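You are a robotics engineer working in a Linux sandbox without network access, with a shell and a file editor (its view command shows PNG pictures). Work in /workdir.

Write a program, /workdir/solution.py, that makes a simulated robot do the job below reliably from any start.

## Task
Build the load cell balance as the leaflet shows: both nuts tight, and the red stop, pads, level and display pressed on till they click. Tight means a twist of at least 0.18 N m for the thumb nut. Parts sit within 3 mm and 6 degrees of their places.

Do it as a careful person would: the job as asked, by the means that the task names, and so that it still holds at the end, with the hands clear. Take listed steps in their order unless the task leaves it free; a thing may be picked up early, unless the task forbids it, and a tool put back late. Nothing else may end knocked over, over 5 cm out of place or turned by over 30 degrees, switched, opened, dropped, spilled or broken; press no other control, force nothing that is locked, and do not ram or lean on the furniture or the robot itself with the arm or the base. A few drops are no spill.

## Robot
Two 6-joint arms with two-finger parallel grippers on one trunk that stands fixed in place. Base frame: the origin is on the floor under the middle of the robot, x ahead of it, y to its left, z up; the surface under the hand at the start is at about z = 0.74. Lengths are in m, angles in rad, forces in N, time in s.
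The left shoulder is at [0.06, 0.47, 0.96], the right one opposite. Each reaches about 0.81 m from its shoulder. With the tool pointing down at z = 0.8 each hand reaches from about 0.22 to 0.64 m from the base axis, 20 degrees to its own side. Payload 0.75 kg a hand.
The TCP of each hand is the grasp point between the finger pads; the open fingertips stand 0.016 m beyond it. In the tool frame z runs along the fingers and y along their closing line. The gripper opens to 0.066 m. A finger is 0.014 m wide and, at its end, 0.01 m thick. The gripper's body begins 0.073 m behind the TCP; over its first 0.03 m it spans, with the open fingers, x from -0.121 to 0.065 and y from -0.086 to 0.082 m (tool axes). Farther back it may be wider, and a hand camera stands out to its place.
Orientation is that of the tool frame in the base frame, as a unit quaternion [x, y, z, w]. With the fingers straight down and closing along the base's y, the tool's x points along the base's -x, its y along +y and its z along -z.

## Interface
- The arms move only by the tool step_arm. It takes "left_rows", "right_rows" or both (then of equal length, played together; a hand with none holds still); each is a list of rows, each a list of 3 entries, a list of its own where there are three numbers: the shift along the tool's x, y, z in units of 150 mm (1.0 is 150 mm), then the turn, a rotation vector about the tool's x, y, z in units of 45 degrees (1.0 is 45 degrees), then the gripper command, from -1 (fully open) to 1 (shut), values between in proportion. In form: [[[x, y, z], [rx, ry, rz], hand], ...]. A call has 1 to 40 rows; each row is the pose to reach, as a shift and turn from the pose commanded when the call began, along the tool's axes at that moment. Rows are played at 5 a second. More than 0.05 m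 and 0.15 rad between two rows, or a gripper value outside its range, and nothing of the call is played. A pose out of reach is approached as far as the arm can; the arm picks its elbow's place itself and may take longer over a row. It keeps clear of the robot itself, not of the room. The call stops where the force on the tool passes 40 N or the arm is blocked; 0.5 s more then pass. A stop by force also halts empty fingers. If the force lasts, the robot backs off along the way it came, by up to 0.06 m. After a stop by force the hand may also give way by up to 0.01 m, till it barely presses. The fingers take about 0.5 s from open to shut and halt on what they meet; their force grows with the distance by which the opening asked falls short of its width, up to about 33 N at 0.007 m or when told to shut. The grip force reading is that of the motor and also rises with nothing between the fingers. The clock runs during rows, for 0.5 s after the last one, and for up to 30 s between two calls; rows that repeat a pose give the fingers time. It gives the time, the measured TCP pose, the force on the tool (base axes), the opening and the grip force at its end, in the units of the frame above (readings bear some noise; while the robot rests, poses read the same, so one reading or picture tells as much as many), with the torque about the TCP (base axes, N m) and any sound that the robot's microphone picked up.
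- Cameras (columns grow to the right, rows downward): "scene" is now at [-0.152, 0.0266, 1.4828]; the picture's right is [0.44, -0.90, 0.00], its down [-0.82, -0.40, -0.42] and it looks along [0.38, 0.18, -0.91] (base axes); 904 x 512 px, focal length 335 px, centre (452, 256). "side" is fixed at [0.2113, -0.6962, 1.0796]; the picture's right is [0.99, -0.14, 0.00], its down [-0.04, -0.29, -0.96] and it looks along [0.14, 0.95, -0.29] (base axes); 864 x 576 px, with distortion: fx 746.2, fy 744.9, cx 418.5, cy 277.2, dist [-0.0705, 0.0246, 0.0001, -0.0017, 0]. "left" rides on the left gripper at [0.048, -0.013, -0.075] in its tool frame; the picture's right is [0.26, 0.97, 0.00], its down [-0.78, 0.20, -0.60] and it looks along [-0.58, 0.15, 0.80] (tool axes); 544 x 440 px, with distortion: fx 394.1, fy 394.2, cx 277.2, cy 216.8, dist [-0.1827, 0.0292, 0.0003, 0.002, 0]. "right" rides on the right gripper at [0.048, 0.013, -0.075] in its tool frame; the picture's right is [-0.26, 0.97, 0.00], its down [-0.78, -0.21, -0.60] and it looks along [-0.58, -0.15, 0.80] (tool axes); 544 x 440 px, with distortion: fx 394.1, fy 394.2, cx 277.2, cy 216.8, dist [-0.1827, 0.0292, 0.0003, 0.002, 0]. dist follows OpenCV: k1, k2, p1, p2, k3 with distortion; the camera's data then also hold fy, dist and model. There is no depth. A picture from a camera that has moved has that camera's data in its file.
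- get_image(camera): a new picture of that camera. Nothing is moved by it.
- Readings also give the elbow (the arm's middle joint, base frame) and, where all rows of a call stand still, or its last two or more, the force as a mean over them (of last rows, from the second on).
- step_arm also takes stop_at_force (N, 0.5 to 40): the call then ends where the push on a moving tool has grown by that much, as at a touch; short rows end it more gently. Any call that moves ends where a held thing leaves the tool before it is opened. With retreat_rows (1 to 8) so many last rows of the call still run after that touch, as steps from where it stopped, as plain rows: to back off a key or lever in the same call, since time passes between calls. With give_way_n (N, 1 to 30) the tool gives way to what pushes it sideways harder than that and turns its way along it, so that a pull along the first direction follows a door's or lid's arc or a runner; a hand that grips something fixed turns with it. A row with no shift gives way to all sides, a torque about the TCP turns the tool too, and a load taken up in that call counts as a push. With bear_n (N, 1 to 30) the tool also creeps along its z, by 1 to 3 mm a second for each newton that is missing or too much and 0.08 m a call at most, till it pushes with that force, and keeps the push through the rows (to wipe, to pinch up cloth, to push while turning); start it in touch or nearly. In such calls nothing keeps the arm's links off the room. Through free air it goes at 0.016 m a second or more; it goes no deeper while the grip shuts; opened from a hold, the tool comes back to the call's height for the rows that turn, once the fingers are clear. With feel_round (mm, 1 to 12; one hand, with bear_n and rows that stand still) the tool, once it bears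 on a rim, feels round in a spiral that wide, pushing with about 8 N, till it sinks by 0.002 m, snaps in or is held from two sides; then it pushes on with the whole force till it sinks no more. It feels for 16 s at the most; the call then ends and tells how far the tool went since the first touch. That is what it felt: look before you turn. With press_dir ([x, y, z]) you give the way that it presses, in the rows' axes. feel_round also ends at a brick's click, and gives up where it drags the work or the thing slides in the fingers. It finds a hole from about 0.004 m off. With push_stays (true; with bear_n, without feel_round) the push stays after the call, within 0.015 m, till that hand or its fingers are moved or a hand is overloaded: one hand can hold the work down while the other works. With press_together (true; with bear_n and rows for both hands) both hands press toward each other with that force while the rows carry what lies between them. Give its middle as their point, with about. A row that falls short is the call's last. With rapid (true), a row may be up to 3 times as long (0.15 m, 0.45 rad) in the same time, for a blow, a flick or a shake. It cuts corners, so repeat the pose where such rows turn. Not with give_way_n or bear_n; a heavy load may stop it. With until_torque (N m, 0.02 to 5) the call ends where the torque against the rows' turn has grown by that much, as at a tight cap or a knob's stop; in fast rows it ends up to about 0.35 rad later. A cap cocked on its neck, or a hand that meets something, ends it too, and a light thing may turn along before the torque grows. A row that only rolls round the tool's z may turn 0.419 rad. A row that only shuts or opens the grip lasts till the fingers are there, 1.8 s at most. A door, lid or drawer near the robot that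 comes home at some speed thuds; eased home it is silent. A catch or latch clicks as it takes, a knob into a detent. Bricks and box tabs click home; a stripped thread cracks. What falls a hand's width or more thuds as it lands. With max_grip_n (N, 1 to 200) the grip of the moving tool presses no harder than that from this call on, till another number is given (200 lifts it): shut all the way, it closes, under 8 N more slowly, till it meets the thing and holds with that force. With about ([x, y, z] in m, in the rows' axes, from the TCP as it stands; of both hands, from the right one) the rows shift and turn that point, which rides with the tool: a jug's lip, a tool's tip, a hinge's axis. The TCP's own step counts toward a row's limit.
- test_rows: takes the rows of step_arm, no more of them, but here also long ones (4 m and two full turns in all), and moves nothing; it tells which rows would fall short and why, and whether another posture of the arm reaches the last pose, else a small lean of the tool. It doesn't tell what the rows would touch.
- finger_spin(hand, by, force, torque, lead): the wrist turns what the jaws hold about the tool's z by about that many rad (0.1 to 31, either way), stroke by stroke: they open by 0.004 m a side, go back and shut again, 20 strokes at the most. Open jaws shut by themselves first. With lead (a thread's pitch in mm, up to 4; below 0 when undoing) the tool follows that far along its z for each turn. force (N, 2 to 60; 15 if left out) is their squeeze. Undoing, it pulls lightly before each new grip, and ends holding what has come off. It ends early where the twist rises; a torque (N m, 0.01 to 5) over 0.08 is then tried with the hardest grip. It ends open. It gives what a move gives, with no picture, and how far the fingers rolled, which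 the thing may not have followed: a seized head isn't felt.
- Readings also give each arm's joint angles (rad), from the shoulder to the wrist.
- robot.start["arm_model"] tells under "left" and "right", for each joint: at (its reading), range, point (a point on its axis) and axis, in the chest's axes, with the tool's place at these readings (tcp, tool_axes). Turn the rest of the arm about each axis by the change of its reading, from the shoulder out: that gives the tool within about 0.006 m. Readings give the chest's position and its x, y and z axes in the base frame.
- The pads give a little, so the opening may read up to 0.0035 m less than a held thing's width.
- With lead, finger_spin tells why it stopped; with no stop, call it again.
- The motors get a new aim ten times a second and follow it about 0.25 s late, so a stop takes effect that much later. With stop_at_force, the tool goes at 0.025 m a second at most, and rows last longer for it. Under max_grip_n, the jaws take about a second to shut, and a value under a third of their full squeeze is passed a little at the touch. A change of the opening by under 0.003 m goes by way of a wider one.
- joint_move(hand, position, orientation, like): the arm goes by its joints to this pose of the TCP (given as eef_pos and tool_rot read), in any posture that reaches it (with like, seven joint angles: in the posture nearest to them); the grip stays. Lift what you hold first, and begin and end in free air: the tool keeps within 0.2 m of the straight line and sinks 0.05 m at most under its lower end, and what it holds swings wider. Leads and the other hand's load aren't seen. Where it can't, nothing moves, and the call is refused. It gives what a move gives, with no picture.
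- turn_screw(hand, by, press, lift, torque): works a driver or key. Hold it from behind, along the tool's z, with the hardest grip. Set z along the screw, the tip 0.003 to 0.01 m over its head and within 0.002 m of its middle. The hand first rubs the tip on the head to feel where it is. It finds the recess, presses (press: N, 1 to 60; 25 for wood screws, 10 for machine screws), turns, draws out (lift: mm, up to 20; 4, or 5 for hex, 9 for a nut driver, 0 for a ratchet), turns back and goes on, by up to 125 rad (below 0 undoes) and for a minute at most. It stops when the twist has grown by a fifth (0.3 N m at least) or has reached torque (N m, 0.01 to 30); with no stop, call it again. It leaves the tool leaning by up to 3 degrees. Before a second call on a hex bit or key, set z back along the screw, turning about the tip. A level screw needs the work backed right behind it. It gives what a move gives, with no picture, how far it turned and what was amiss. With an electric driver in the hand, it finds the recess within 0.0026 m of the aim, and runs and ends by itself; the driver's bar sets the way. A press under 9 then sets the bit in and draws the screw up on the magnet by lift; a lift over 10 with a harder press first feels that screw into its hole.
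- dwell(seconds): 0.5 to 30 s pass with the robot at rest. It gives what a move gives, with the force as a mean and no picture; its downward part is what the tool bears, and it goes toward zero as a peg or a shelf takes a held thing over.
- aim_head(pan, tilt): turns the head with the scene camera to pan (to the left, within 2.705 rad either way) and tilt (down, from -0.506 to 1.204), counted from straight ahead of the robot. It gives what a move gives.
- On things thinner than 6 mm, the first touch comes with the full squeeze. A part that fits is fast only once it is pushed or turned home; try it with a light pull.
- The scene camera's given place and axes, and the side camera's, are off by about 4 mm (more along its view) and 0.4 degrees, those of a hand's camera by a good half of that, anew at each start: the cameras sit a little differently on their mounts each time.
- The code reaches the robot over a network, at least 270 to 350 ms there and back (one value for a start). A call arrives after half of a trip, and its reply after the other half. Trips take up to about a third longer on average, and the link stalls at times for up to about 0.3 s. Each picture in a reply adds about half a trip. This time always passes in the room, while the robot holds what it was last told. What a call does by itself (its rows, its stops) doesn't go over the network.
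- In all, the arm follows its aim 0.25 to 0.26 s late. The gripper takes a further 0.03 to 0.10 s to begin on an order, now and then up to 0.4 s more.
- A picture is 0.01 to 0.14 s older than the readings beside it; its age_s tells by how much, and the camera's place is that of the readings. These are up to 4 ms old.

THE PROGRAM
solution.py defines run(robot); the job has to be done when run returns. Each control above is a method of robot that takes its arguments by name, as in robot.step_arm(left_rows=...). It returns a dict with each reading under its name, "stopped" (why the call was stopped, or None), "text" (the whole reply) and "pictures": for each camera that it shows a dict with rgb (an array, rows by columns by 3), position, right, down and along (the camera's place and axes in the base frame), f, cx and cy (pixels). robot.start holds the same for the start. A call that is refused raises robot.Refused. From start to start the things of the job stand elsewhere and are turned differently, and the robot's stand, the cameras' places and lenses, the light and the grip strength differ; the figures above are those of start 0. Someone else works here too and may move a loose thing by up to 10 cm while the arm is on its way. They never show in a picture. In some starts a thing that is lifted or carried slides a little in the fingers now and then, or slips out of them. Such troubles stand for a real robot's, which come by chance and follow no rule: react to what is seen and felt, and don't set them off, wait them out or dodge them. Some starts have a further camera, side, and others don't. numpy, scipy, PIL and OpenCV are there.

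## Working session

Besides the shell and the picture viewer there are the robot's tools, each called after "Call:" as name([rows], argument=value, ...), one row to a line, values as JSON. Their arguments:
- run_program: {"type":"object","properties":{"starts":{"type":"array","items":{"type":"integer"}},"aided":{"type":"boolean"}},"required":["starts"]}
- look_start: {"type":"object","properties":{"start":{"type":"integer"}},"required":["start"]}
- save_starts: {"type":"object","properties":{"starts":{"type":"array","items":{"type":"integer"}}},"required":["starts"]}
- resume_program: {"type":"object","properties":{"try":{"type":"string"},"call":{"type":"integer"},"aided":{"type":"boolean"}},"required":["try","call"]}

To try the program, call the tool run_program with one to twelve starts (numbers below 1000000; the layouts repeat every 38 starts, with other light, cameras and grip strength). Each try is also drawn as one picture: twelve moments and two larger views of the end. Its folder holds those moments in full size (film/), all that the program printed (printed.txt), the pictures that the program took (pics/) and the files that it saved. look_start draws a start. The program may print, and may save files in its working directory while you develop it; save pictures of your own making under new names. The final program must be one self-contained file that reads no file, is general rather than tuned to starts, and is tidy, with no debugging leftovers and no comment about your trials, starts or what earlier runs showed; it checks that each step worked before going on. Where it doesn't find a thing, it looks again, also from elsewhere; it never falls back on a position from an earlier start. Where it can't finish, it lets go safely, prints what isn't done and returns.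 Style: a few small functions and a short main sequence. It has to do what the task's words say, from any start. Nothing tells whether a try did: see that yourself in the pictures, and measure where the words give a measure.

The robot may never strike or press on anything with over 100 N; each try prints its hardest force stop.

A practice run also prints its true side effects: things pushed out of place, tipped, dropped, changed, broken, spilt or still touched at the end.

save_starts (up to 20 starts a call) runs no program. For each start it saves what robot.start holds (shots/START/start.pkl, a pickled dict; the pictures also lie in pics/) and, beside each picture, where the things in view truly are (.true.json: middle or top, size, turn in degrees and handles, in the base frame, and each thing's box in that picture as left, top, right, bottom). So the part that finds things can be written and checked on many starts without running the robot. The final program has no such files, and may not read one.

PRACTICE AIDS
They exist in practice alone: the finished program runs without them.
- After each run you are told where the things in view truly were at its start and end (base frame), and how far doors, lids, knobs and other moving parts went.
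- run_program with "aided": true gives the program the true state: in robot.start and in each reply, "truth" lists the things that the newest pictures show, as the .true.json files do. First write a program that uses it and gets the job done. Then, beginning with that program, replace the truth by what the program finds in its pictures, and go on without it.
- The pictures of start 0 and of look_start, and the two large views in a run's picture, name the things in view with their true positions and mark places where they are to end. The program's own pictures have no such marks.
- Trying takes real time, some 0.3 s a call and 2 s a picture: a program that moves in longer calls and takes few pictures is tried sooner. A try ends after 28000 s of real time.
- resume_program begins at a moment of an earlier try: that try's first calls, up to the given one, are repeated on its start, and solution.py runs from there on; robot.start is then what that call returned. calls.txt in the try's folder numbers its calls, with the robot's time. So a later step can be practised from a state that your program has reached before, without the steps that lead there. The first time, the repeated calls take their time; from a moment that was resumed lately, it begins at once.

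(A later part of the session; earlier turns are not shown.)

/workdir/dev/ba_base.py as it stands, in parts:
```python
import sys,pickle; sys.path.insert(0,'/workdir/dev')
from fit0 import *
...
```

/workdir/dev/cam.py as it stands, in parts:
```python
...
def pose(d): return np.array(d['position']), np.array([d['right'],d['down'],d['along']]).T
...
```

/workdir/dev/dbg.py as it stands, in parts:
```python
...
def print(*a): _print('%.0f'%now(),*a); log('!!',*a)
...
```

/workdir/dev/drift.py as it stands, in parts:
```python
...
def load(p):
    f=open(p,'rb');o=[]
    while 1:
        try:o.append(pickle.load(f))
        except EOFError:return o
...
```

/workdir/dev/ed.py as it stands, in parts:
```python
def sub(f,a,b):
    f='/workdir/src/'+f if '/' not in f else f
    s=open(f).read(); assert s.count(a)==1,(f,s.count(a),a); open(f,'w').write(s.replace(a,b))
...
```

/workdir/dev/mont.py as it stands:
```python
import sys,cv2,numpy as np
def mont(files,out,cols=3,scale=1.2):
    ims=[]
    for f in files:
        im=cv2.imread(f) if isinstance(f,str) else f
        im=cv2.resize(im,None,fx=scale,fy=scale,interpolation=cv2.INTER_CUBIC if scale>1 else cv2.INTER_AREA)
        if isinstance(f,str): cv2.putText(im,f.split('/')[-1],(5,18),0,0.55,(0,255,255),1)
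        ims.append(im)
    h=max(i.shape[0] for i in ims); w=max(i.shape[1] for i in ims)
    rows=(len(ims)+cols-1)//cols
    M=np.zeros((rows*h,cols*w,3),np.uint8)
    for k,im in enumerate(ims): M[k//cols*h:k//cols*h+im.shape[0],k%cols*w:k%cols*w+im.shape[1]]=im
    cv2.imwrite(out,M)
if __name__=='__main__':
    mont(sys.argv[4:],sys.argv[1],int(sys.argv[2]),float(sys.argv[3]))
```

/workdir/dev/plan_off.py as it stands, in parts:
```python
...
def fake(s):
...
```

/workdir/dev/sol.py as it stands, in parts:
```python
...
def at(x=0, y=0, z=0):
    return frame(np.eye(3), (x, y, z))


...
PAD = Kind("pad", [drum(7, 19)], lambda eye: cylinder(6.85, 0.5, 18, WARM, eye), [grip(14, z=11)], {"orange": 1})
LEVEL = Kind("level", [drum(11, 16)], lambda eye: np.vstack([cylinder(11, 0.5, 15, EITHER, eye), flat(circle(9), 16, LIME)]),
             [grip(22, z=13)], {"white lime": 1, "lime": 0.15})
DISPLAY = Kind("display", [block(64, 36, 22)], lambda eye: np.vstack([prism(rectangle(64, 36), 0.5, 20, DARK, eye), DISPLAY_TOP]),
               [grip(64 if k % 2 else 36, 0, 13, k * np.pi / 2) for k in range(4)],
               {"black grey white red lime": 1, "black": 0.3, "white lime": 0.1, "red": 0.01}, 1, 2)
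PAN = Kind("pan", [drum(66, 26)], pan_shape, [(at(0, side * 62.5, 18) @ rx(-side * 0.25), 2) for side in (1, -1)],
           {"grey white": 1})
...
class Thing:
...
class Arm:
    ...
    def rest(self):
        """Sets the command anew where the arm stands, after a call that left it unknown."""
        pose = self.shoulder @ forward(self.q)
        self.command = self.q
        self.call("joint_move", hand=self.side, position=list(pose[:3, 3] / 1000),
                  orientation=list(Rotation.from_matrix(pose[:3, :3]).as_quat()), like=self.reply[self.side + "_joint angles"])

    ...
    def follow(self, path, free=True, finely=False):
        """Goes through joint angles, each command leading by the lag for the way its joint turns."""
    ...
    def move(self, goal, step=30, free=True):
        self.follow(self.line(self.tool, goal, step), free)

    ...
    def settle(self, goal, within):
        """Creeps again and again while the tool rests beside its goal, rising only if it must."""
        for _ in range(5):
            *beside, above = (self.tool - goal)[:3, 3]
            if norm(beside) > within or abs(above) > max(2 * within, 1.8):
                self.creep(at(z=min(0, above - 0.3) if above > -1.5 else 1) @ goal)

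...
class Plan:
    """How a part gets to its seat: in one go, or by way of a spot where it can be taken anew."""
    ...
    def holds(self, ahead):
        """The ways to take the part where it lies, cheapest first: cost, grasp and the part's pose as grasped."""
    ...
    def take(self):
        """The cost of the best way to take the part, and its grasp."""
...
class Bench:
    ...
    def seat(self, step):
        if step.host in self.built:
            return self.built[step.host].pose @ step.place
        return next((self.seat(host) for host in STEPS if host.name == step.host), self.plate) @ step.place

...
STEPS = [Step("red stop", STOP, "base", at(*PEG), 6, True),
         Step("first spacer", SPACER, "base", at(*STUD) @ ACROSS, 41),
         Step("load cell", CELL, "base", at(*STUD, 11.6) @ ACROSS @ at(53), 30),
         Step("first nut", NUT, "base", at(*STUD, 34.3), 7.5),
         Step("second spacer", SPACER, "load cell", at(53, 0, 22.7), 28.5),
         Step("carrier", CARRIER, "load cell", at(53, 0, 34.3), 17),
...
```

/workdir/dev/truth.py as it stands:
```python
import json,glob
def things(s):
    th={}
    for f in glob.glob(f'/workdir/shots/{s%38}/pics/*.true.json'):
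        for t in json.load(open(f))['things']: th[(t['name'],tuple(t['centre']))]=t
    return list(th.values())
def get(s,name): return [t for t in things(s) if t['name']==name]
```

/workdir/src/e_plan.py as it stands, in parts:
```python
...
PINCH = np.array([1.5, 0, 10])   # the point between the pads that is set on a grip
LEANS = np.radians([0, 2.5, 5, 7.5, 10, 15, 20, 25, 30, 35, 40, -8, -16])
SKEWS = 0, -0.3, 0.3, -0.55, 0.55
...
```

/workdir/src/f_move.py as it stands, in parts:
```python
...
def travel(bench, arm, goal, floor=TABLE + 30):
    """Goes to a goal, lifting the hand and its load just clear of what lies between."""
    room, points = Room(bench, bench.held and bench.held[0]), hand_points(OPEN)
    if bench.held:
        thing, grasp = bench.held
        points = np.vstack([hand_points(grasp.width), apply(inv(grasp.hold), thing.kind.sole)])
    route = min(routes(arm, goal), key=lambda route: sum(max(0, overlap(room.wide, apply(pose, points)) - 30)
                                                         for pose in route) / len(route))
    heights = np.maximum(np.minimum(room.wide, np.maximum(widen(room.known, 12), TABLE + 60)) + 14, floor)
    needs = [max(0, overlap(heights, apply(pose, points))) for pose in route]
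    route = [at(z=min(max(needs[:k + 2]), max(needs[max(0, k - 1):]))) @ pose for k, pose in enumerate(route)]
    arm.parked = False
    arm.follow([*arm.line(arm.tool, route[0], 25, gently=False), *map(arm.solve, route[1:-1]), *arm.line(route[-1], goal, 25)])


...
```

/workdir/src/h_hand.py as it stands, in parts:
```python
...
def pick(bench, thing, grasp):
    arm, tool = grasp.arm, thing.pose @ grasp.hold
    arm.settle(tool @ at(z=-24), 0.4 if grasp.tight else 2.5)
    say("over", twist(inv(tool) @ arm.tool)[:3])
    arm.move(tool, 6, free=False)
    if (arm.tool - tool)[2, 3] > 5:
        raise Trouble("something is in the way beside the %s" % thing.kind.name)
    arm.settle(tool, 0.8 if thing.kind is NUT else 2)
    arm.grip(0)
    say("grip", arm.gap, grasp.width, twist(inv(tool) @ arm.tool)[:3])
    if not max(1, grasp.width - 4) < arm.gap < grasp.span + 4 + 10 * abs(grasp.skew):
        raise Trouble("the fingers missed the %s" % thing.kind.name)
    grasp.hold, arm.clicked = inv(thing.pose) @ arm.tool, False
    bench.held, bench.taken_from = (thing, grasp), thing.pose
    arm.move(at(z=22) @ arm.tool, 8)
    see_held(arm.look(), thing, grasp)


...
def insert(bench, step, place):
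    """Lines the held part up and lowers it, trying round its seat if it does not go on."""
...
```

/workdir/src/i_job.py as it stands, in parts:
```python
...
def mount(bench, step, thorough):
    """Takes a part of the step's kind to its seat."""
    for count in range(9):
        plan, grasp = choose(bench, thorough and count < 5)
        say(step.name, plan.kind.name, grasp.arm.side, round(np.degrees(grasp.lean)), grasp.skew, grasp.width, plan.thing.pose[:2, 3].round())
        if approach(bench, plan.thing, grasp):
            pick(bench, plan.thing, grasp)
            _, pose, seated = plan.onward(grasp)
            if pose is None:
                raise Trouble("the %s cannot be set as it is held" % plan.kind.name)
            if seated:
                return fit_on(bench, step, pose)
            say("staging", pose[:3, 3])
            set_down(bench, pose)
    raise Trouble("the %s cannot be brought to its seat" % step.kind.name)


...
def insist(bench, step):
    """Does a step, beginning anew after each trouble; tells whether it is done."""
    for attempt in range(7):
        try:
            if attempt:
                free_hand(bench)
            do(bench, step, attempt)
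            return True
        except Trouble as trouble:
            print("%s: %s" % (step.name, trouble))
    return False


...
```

```bash
cd /workdir; for s in 105 96; do n=$(grep -n "kept level" runs/031_start$s/log.txt | cut -d: -f1); m=$(grep -n "kept display" runs/031_start$s/log.txt | cut -d: -f1); sed -n "$n,${m}p" runs/031_start$s/log.txt | cut -c1-120 | grep -v "plate True\|found"; done | head -130
```

```text
kept level t=1414.5 cpu 88
  display display left 15 0 36 [531. 124.]
  [174] sight 1.00 182 [ 3.   1.7 -0.5] [    3.    -0. -3126.]
  display display left 10 0 36 [533. 127.]
  [175] sight 1.00 182 [ 0.3  0.  -0.1] [ 0.  2. -0.]
  [176] sight 0.98 179 [0.  0.  0.1] [ 1.  3. -1.]
  over [  0.33  -1.62 -24.37]
  grip 34.8 36 [ 0.05 -0.92 -2.22]
  [177] held 0.86 134 [-0.3  0.7  1. ] [ 5.  7. -2.]
  [178] held 0.98 153 [0.1 0.1 0. ] [ 6.  1. -2.]
  lined [ 0.03  0.32 -0.45] 1.54
  [180] held 0.97 151 [-0.   0.1 -0. ] [ 2. -0. -0.]
  lined [0.47 0.44 0.37] 1.54
  lower 1 [ 0.3  -1.18  5.43] [-4.1, 3.2, 8.8] False
  press 4 [ 0.29 -1.38  5.43] [-2.5, 2.7, 6.9] False
  press 8 [ 0.29 -1.38  5.33] [-1.8, 2.4, 10.2] False
  [182] held 0.97 151 [-0. -0. -0.] [-2. -2.  0.]
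  lined [ 0.18 -0.23  1.75] 1.54
  lower 1 [ 0.43 -0.58  5.23] [-2.6, 2.8, 12.8] False
  press 4 [ 0.4  -0.77  5.32] [-1.8, 3.8, 6.6] False
  press 8 [ 0.4  -0.87  5.32] [-0.8, -0.7, 11.3] False
  [184] held 0.97 151 [-0.  0. -0.] [ 1. -1. -0.]
  lined [0.39 0.28 0.85] 1.53
  lower 1 [ 0.36 -0.86  5.5 ] [-3.0, 2.8, 9.2] False
  press 4 [ 0.36 -0.96  5.4 ] [0.3, 0.8, 9.5] False
  press 8 [ 0.36 -1.06  5.4 ] [-2.9, 3.0, 10.9] False
  [186] held 0.97 152 [0. 0. 0.] [ 1. -1.  0.]
  lined [-0.    0.18  0.45] 1.54
  lower 1 [ 0.95 -0.95  5.86] [-0.9, 0.9, 11.9] False
  press 4 [ 1.26 -0.97  5.87] [-0.8, -1.3, 8.7] False
  press 8 [ 1.36 -0.97  5.87] [1.8, -3.1, 11.0] False
  [188] held 0.97 152 [-0.  0. -0.] [ 1.  3. -0.]
  lined [ 0.12 -0.1   0.03] 1.54
  lower 1 [0.   0.02 5.32] [-5.9, 6.9, 8.8] False
  press 4 [ 0.18 -0.18  5.21] [-3.3, 5.3, 6.3] False
  press 8 [ 0.17 -0.42  5.14] [0.7, 0.5, 12.2] False
  [190] held 0.97 152 [0. 0. 0.] [ 1. -2. -0.]
  lined [ 0.17 -0.04  0.87] 1.54
  lower 1 [ 0.2  -0.25  4.91] [-4.1, 3.5, 12.9] False
  press 4 [ 0.2  -0.45  4.91] [-0.7, -1.0, 11.3] False
  press 8 [ 0.27 -0.54  4.8 ] [0.9, -2.2, 14.4] False
!! display: the display does not go on
  display display left 0 0 36 [426. 286.]
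  [192] sight 0.85 154 [-0.4  1.5 -0.1] [  0.   1. -93.]
  [193] sight 0.83 147 [ 0. -0. -0.] [0. 0. 0.]
  over [ -1.95  -0.86 -27.32]
  grip 35.0 36 [-0.69  0.94  0.02]
  [194] held 0.98 154 [-0.6 -1.   0. ] [5. 7. 3.]
  [195] held 0.97 152 [-0.  0. -0.] [ 4.  1. -1.]
  lined [ 0.51 -0.65 -2.05] 1.68
  [197] held 0.88 138 [-0.1 -0.  -0.1] [-1.  2. -1.]
  lined [0.04 0.62 0.57] 1.68
  lower 1 [0.01 0.44 1.53] [-2.4, 1.9, 5.3] False
    ['heard: snap']
  lower -1 [-0.49  0.88  0.16] [-2.2, 2.5, 10.4] True
  [200] built 0.87 157 [-0.2 -0.2 -0.2] [ 1.  3. -3.]
kept display t=1588.8 cpu 101
kept level t=1394.4 cpu 99
  display display left 0 0 36 [564. 274.]
  [172] sight 0.91 165 [0.1 2.7 1.1] [-0.  0.  6.]
  [173] sight 0.89 153 [0.1 0.1 0.4] [-0.  0. -1.]
  over [ -1.44  -0.02 -26.68]
  grip 34.6 36 [ 0.16 -1.37  0.56]
  [174] held 0.85 128 [-0.5 -1.5  0.1] [-8. -5. -1.]
  [175] held 0.93 140 [-0.3 -0.1  0.4] [-4.  6. -2.]
  lined [-1.19  0.37 -3.11] 1.51
  [177] held 0.85 127 [-0.1 -0.1  0.1] [-5.  1. -1.]
  lined [-0.3   0.57  0.98] 1.52
  lower 1 [ 0.76 -0.83  5.54] [-6.2, 6.3, 10.2] False
  press 4 [ 0.86 -0.83  5.54] [-4.1, 4.5, 9.0] False
  press 8 [ 0.87 -0.85  5.55] [-2.6, 2.3, 10.1] False
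  [179] held 0.82 122 [-0.   0.1 -0. ] [ 2.  1. -1.]
  lined [ 0.11 -0.38  0.68] 1.53
  lower 1 [ 0.08 -0.1   2.3 ] [-4.3, 4.1, 3.4] False
    ['heard: snap']
  lower -1 [-0.04 -0.8   1.29] [-7.1, 5.6, 5.3] True
  [182] built 0.83 144 [ 0.1 -0.1  0.4] [-1. -1.  1.]
kept display t=1452.5 cpu 102
```

```bash
cd /workdir; for f in $(grep -l "left the tool\|not to be seen in the fingers\|has slid" runs/0[123]*/log.txt); do echo "== $f"; grep -n -B2 -A2 "left the tool\|not to be seen in the fingers\|has slid" $f | cut -c1-130 | head -14; done 2>&1 | head -120; grep -h "held wide" runs/031*/log.txt | awk '{print}' | tr -d '[]' | awk '{ if ($8<-3.5 || $8>4.5 || $6>3.5 || $6<-3.5) print}'
```

```text
== runs/018_start0/log.txt
104-  stroke 38.19 [-1.45  0.75  1.02] [-0.05, -0.01, -0.28] 24.8 True
105-  tight [0.22, 0.48, 0.27, 0.02] 0.03 [ -2.4  -11.4    5.42] []
106:!! first nut: the left arm was stopped in row 2 (left hand): the held thing left the tool
107-  found pan 0.99 [ 534. -170.  740.] 0
108-  found display 0.93 [495. 109. 740.] 96
== runs/018_start27/log.txt
113-  stroke 36.33 [1.39 0.21 0.8 ] [0.07, 0.02, 0.0] 24.9 False
114-  stroke 38.43 [ 0.89 -0.19  0.6 ] [0.21, 0.28, -0.16] 24.9 True
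115:  tight [0.16, 0.1, -0.04, False] 0.0 [  4.3  -14.16   5.55] ['stopped in row 1 (left hand): the held thing left the tool; the
116-!! first nut: the thumb nut has come off its stud
117-  found pan 0.99 [552. -77. 740.] 0
== runs/018_start30/log.txt
146-  [56] held wide 0.49 22 [ 0.6 -0.4 -0.9] [ -3. -33.  -3.]
147-  [57] plate False 0.82 99 [ 4.2 -2.9  0.4] [ -0.  -3. -25.]
148:!! first nut: the thumb nut has slid in the fingers
== runs/019_start3/log.txt
107-  [40] sight 0.81 68 [ 0.2  0.2 -0.3] [-0. -0. -0.]
108-  grip 24.5 26 [ 1.04 -1.76  0.35]
109:   stopped: stopped in row 7 (left hand): the held thing left the tool; the commanded pose is now the 
110:!! first nut: the arm was stopped in row 7 (left hand): the held thing left the tool
111-  found pan 1.0 [ 543. -269.  740.] 0
112-  found display 0.98 [576. -50. 740.] 126
== runs/019_start64/log.txt
148-  lower 20.58 [ 1.81 -1.94 28.5 ] [3.0, -3.1, 7.0] False
149-  [58] held 0.40 57 [-0.7  0.   0.9] [ 1. 17. -1.]
150:!! load cell: the load cell is not to be seen in the fingers
151-  found pan 0.95 [ 579. -287.  740.] 0
152-  found level 0.93 [396. 268. 740.] 0
== runs/025_start0/log.txt
441-  [199] held 0.52 11 [-1.1 -0.4 -2.6] [14. 27. -6.]
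442-  [200] held 0.27 6 [ 0.3  0.6 -0.6] [ 1. 12.  5.]
443:!! pan: the pan is not to be seen in the fingers
444-  found pan 0.96 [375. -77. 740.] 0
445-  pan pan left 0 0 [375. -77.]
== runs/025_start64/log.txt
218-  grip 24.5 26 [ 0.01 -0.01  1.72]
219-  [93] held 0.89 55 [ 0.1 -0.3  0.5] [ 0.  5. -0.]
220:   stopped: stopped in row 8 (right hand): the held thing left the tool; the commanded pose is now the
221:!! second nut: the arm was stopped in row 8 (right hand): the held thing left the tool
222-  found pad 0.97 [351. -62. 740.] 0
223-  found level 0.95 [396. 265. 740.] 0
--
318-  regrip [-0.65 -0.4   3.12] [491.84   8.68 810.05] 25.8 (489.0 7.0 817.0 -15.0) (466.0 30.0 768.0 -89.0)
319-  stroke 0.95 [ 2.19 -0.83  1.47] [0.17, -0.25, 0.06] 25.2 []
320:   stopped: stopped in row 2 (right hand): the held thing left the tool; the commanded pose is now the
321:!! second nut: the arm was stopped in row 2 (right hand): the held thing left the tool
322-  [133] plate True 0.98 59 [ 2.   0.4 -0.1] [-0. -0.  9.]
323-  [134] built 0.93 78 [ 0.7 -0.3 -0.4] [ 0. -0. -0.]
== runs/028_start91/log.txt
459-  [201] plate True 1.00 16 [ 0.1 -0.2  0.1] [-0. -0.  1.]
460-  [202] built 0.92 47 [-0.2 -0.2  0. ] [-0. -0.  0.]
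461:!! pad 4: the pad has slid in the fingers
462-  found display 0.92 [ 621. -161.  740.] 6
463-  found level 0.88 [537. 193. 740.] 0
== runs/028_start92/log.txt
382-  grip 24.1 26 [-0.17 -0.01  0.57]
383-  [163] held 0.85 52 [ 0.4 -0.1 -0.3] [-4.  3. -0.]
384:   stopped: stopped in row 8 (right hand): the held thing left the tool; the commanded pose is now the
385:!! second nut: the arm was stopped in row 8 (right hand): the held thing left the tool
386-  found pan 0.99 [ 582. -302.  740.] 0
387-  found display 0.97 [ 483. -206.  740.] 0
== runs/029_start82/log.txt
219-X spin 0.19 q5 74.2 eff -13.51 tq -0.04 gap 58.8 grip 0 (437.0 63.0 795.0 118.0) (415.0 -20.0 768.0 -90.0)
220-  [67] built 0.75 63 [-0.1 -0.2 -0.2] [-0.  0.  0.]
221:   stopped: stopped in row 13 (left hand): the held thing left the tool; the commanded pose is now the
222:!! first nut: the arm was stopped in row 13 (left hand): the held thing left the tool
223-  [68] plate True 0.91 61 [0.1 0.1 0.4] [4. 2. 2.]
224-  [69] built 0.90 75 [ 0.5  0.1 -0.4] [-0.  0.  0.]
== runs/031_start108/log.txt
164-  [68] held 0.71 62 [-0.8 -0.5 -0.2] [ 5. -3.  5.]
165-  [69] held 0.00 0 [ 0. -0.  0.] [-0.  0.  0.]
166:!! second spacer: the spacer is not to be seen in the fingers
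167-  [70] plate True 0.93 121 [-0.8 -0.2 -0.3] [1. 1. 1.]
168-  [71] built 0.13 9 [ 0.2  0.2 -0. ] [-0. -0. -1.]
== runs/031_start98/log.txt
242-  [108] built 0.88 75 [-0.2  0.1 -0.2] [-0.  0. -0.]
243-  regrip [0.23 0.35 2.42] [477.33  15.16 812.34] 25.4 (487.0 7.0 819.0 -15.0) (464.0 30.0 768.0 -90.0)
244:   stopped: stopped in row 8 (left hand): the held thing left the tool; the commanded pose is now the 
245-  [109] built 0.92 67 [ 0.3 -0.2 -0. ] [0. 0. 0.]
246-  regrip [-0.06  0.36  1.27] [477.45  14.84 812.34] 24.9 (487.0 7.0 819.0 -69.0) (465.0 30.0 768.0 -90.0)
  32 held wide 0.78 81  1.1  0.2 -7.    6. -58.   1.
  34 held wide 0.84 113 -1.3 -0.  -5.  -2. 58. -2.
```

```bash
cd /workdir; cat dev/drift.py; dev/py dev/drift.py 031 | cut -c1-200 | head -60
```

```text
import pickle,sys,glob,numpy as np
from sol import *
def load(p):
    f=open(p,'rb');o=[]
    while 1:
        try:o.append(pickle.load(f))
        except EOFError:return o
for d in sorted(sum((glob.glob('/workdir/runs/%s*'%r) for r in sys.argv[1:]),[])):
  M=load(d+'/moves.pkl')
  for side in 'left','right':
    m=[x for x in M if x['side']==side]; out=[]
    for p,x in zip(m,m[1:]):
        if x['who'][1] in('travel','move','creep') and not any(w in x['who'] for w in('lower','set_down')) and abs(x['q']-p['q'])[[1,2,4]].min()>0.01:
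            q=x['q']; way=(q>p['q']).astype(int); L=LAG.copy(); L[0,1]-=0.025*np.sin(q[1])+0.019*np.sin(q[1]+q[2])
            if x['who'][1]=='travel': continue
            e=(forward(x['command']-L[way,range(6)])-forward(q))[:3,3]; e=rz(-q[0])[:3,:3]@e
            out.append((x['t'],*e))
    o=np.array(out); s=''
    if len(o):
      for t in range(0,2600,200):
        i=(o[:,0]>t)&(o[:,0]<t+200)
        if i.sum()>3: s+=' %d:(%.0f %.0f %.0f)'%(t,*np.median(o[i,1:],0))
    print(d[-7:],side[0],s.replace('-0','0'))
tart100 l  200:(0 1 0) 600:(0 0 1) 1200:(0 0 1) 1600:(0 1 0)
tart100 r  600:(0 -2 0) 1400:(0 0 2) 1600:(1 -1 1)
tart101 l  0:(0 0 0) 200:(0 0 0) 600:(0 0 1) 1200:(0 0 0) 1400:(0 0 0)
tart101 r  1600:(0 3 1)
tart104 l  200:(0 0 0) 600:(0 0 0) 1200:(0 0 0) 1400:(0 0 0)
tart104 r  600:(-1 0 -2) 800:(-1 2 1) 1600:(1 1 3)
tart105 l  0:(-1 0 -1) 200:(-1 -1 -1) 600:(0 0 1) 1000:(0 -1 0) 1200:(0 0 1) 1400:(-1 0 -1)
tart105 r  600:(3 0 -1) 1200:(2 1 -3) 1600:(1 1 -3)
tart106 l  0:(-1 0 0) 200:(-1 0 0) 600:(0 0 0) 1200:(0 0 0) 1400:(0 0 0)
tart106 r  1400:(0 -1 -3)
tart107 l  0:(0 0 1) 200:(0 0 0) 600:(0 -1 0) 1200:(0 -1 -2)
tart107 r  600:(-1 0 1) 1200:(0 0 1)
tart108 l  0:(0 0 1) 200:(-1 0 -1) 600:(1 0 1)
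tart108 r 
tart109 l  0:(1 0 0) 200:(-1 -1 0) 600:(0 1 1) 1000:(0 0 0) 1200:(0 0 2)
tart109 r  600:(-1 1 0) 1200:(1 1 1) 1400:(1 -1 -1)
start95 l  0:(-1 0 -1) 200:(-1 0 -1) 600:(0 -1 -1) 1000:(0 0 0) 1200:(0 0 1)
start95 r  1200:(2 -1 2)
start96 l  200:(0 1 0) 600:(1 -1 2) 1000:(0 1 1) 1200:(1 0 0)
start96 r  1400:(1 -2 3)
start98 l  0:(0 0 1) 200:(1 0 1) 600:(0 0 0) 1600:(-1 0 1)
start98 r  600:(0 1 2) 1800:(1 4 2)
start99 l  200:(0 0 0) 600:(0 0 0) 1000:(0 0 0) 1200:(0 0 0) 1400:(-1 -1 -1)
start99 r  600:(1 0 0)
```

```bash
cd /workdir; grep -H "not where it seemed\|make out\|not to be seen$" runs/0[12][0-9]*/printed.txt runs/03*/printed.txt | awk -F: '!s[$1]++' | cut -c6-120; echo; cat runs/028*/log.txt runs/031*/log.txt | grep -c "plate True"; grep -A1 "plate False" runs/028*/log.txt runs/031*/log.txt | grep "plate False" | awk '{print $5,$6}' | sort -k2 -n | awk '{printf "%s/%s ",$1,$2}'
```

```text
018_start1/printed.txt:901 second nut: the thumb nut is not where it seemed to be
018_start26/printed.txt:864 second nut: the thumb nut is not where it seemed to be
018_start27/printed.txt:567 first nut: the thumb nut is not where it seemed to be
018_start3/printed.txt:595 first nut: the thumb nut is not where it seemed to be
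018_start30/printed.txt:134 first spacer: the spacer is not where it seemed to be
019_start3/printed.txt:210 load cell: the load cell is not where it seemed to be
019_start30/printed.txt:250 first nut: the thumb nut is not where it seemed to be
019_start48/printed.txt:513 first nut: the thumb nut is not where it seemed to be
025_start0/printed.txt:1528 pan: the pan is not where it seemed to be
025_start1/printed.txt:1440 pan: the pan is not where it seemed to be
025_start3/printed.txt:2236 pan: the pan is not where it seemed to be
025_start30/printed.txt:1345 pan: the pan is not where it seemed to be
025_start46/printed.txt:98 red stop: the red stop is not where it seemed to be
025_start48/printed.txt:94 red stop: the red stop is not where it seemed to be
025_start59/printed.txt:2005 pan: the pan is not where it seemed to be
025_start64/printed.txt:2121 pan: the pan is not where it seemed to be
026_start46/printed.txt:1764 pan: the pan is not where it seemed to be
027_start27/printed.txt:90 the pan is not where it seemed to be
028_start80/printed.txt:209 load cell: the load cell is not where it seemed to be
028_start81/printed.txt:660 carrier: the carrier is not where it seemed to be
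028_start82/printed.txt:784 second spacer: the spacer is not where it seemed to be
028_start88/printed.txt:1345 pan: the pan is not where it seemed to be
028_start92/printed.txt:274 first nut: the thumb nut is not where it seemed to be
029_start82/printed.txt:172 load cell: the load cell is not where it seemed to be
031_start101/printed.txt:144 first spacer: the spacer is not where it seemed to be
031_start104/printed.txt:710 carrier: the carrier is not where it seemed to be
031_start107/printed.txt:141 first spacer: the spacer is not where it seemed to be
031_start108/printed.txt:690 second spacer: the spacer is not where it seemed to be

1207
0.00/0 0.00/0 0.00/0 1.00/8 1.00/9 1.00/9 1.00/11 1.00/12 1.00/12 1.00/12 0.65/13 0.81/13 1.00/13 1.00/13 1.00/13 1.00/14 1.00/14 1.00/14 1.00/14 1.00/14 1.00/14 1.00/14 1.00/14 0.65/15 1.00/15 1.00/15 1.00/15 1.00/15 1.00/15 1.00/15 1.00/15 1.00/15 1.00/15 1.00/15 1.00/15 1.00/15 1.00/15 0.86/37 0.72/77 0.57/91 0.49/92 0.70/96 
```

```bash
cd /workdir; cat > /tmp/e.py <<'E'
import sys; sys.path.insert(0,'/workdir/dev')
from ed import *
sub('e_plan.py','35, 40, -8, -16])','35, 40, 45, 50, -8, -16])')
sub('f_move.py','''    arm.parked = False
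    arm.follow(''','''    if arm.parked:
        arm.rest()   # a stop of the other arm may have shifted this one's command
    arm.parked = False
    arm.follow(''')
sub('h_hand.py','''    arm.settle(tool @ at(z=-24), 0.4 if grasp.tight else 2.5)
''','''    if grasp.tight:
        arm.move(at(z=22) @ tool, 6)
        arm.settle(at(z=20) @ tool, 0.45)
    else:
        arm.settle(tool @ at(z=-24), 2.5)
''')
sub('i_job.py','range(7)','range(9)')
E
python3 /tmp/e.py; dev/build.sh; grep -n "joint_move\|stopped" runs/031_start98/calls.txt | head -20; grep -h "stopped:" runs/031_start98/log.txt | head -2; python3 - <<'E'
import pickle
d=pickle.load(open('/workdir/shots/0/start.pkl','rb')); print(d.keys())
E
```

```text
1526 solution.py
1:1 1.5 s joint_move
2:2 2.6 s joint_move
221:221 515.0 s joint_move
461:461 1005.2 s joint_move
   stopped: stopped in row 3 (left hand): the torque grew by the amount asked; the commanded pose is n
   stopped: stopped in row 8 (left hand): the held thing left the tool; the commanded pose is now the 
dict_keys(['stopped', 'text', 'time', 'left_eef_pos', 'left_tool_rot', 'left_contact_force', 'left_torque', 'left_finger_gap', 'left_finger_force', 'left_joint angles', 'left_elbow', 'right_eef_pos', 'right_tool_rot', 'right_contact_force', 'right_torque', 'right_finger_gap', 'right_finger_force', 'right_joint angles', 'right_elbow', 'chest position', 'chest axes', 'head pan, tilt', 'pictures', 'arm_model'])
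```

```bash
cd /workdir; cat > /tmp/t.py <<'E'
import sys; sys.path.insert(0,'/workdir/dev')
from plan_off import *
b=fake(31)
for st in STEPS[:-4]: b.built[st.name]=Thing(st.kind,b.seat(st))
pad=[t for t in b.loose if t.kind is PAD and t.pose[0,3]>620][0]
b.loose=[t for t in b.loose if t.kind in (DISPLAY,PAN,LEVEL)]+[pad]
for dx in 0,5,10,20:
    pad.pose=at(634+dx,-25,740); p=Plan(b,pad); print(dx,[(round(float(h[0]),1),round(np.degrees(h[1].lean)),h[1].arm.side) for h in p.holds(0)[:3]],p.take()[0])
E
dev/py /tmp/t.py; grep "found pad\|pad . pad" runs/031_start107/log.txt | head -20; cat dev/viz.py | head -40; cat dev/py
```

```text
0 [(4.6, 50, 'right'), (5.4, 40, 'right'), (6.1, 45, 'right')] 7.853905985973836
5 [(5.5, 50, 'right'), (inf, 0, 'left'), (inf, 2, 'left')] 8.772741515071722
10 [(6.4, 50, 'right'), (inf, 0, 'left'), (inf, 2, 'left')] 9.676543839654354
20 [(inf, 0, 'left'), (inf, 2, 'left'), (inf, 5, 'left')] inf
  found pad 0.88 [ 303. -110.  740.] 0
  found pad 0.84 [324. 217. 740.] 0
  found pad 0.8 [540. -29. 740.] 0
  found pad 0.74 [636. -23. 740.] 0
  found pad 0.9 [ 300. -110.  740.] 0
  found pad 0.84 [324. 217. 740.] 0
  found pad 0.8 [540. -29. 740.] 0
  found pad 0.69 [642. -23. 740.] 0
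  pad 1 pad left 10 0 14 [324. 217.]
  pad 1 pad left 10 0 14 [343. 218.]
  pad 2 pad right 0 0 14 [ 300. -110.]
  pad 3 pad right 0 0 14 [ 480. -170.]
  found pad 0.71 [636. -23. 740.] 0
  found pad 0.74 [639. -23. 740.] 0
  found pad 0.68 [642. -23. 740.] 0
  found pad 0.71 [636. -23. 740.] 0
  found pad 0.75 [639. -23. 740.] 0
  found pad 0.73 [642. -23. 740.] 0
import sys; sys.path.insert(0,'/workdir/dev')
from sol import *
from mont import mont
import pickle, json
np.set_printoptions(precision=3,suppress=True,linewidth=220)
def load(path):
    d=json.load(open(path.replace('.png','.json'))); d['rgb']=cv2.imread(path)[:,:,::-1].copy(); return d
def draw(v,items=(),scale=2,gamma=0.8,mask=True,crop=None,text=None):
    im=(255*(v.image[:,:,::-1]/255)**gamma)
    if mask: im=im*(1-0.25*(1-v.free[...,None]))+(1-v.free[...,None])*np.array([50,0,0])
    im=cv2.resize(np.clip(im,0,255).astype(np.uint8),None,fx=scale,fy=scale,interpolation=cv2.INTER_CUBIC)
    cols=[(255,0,255),(0,255,255),(255,255,0),(0,0,255)]
    for k,(shape,pose) in enumerate(items):
        _,uv,n,c,ok=v.outline(shape,inv(v.pose)@pose)
        for u,o in zip(uv,ok):
            if abs(u).max()<2000 and (o or not mask): cv2.circle(im,tuple(np.round(((u+.5)*scale-.5)*16).astype(int)),18,cols[k%4],-1,cv2.LINE_AA,4)
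    if crop is not None:
        u,w=crop; u=np.array(u)*scale; x0,y0=np.clip((u-w*scale/2).astype(int),0,np.array(im.shape[1::-1])-w*scale); im=im[y0:y0+w*scale,x0:x0+w*scale].copy()
    if text: cv2.putText(im,text,(4,16),0,0.5,(0,255,255),1,cv2.LINE_AA)
    return im
def vof(d):
    v=View.__new__(View); v.image=d['image'].astype(np.float32); v.free=d['free'].astype(np.float32); v.focal,v.centre,v.dist,v.pose=d['focal'],d['centre'],d['dist'],d['pose']; return v
def logof(n):
    import glob; return pickle.load(open(glob.glob('/workdir/runs/%03d_*/log.pkl'%n)[0],'rb'))
#!/bin/bash
cd /workdir; PYTHONPATH=$PYTHONPATH:/workdir/dev OMP_NUM_THREADS=1 OPENBLAS_NUM_THREADS=1 exec python3 "$@"
```

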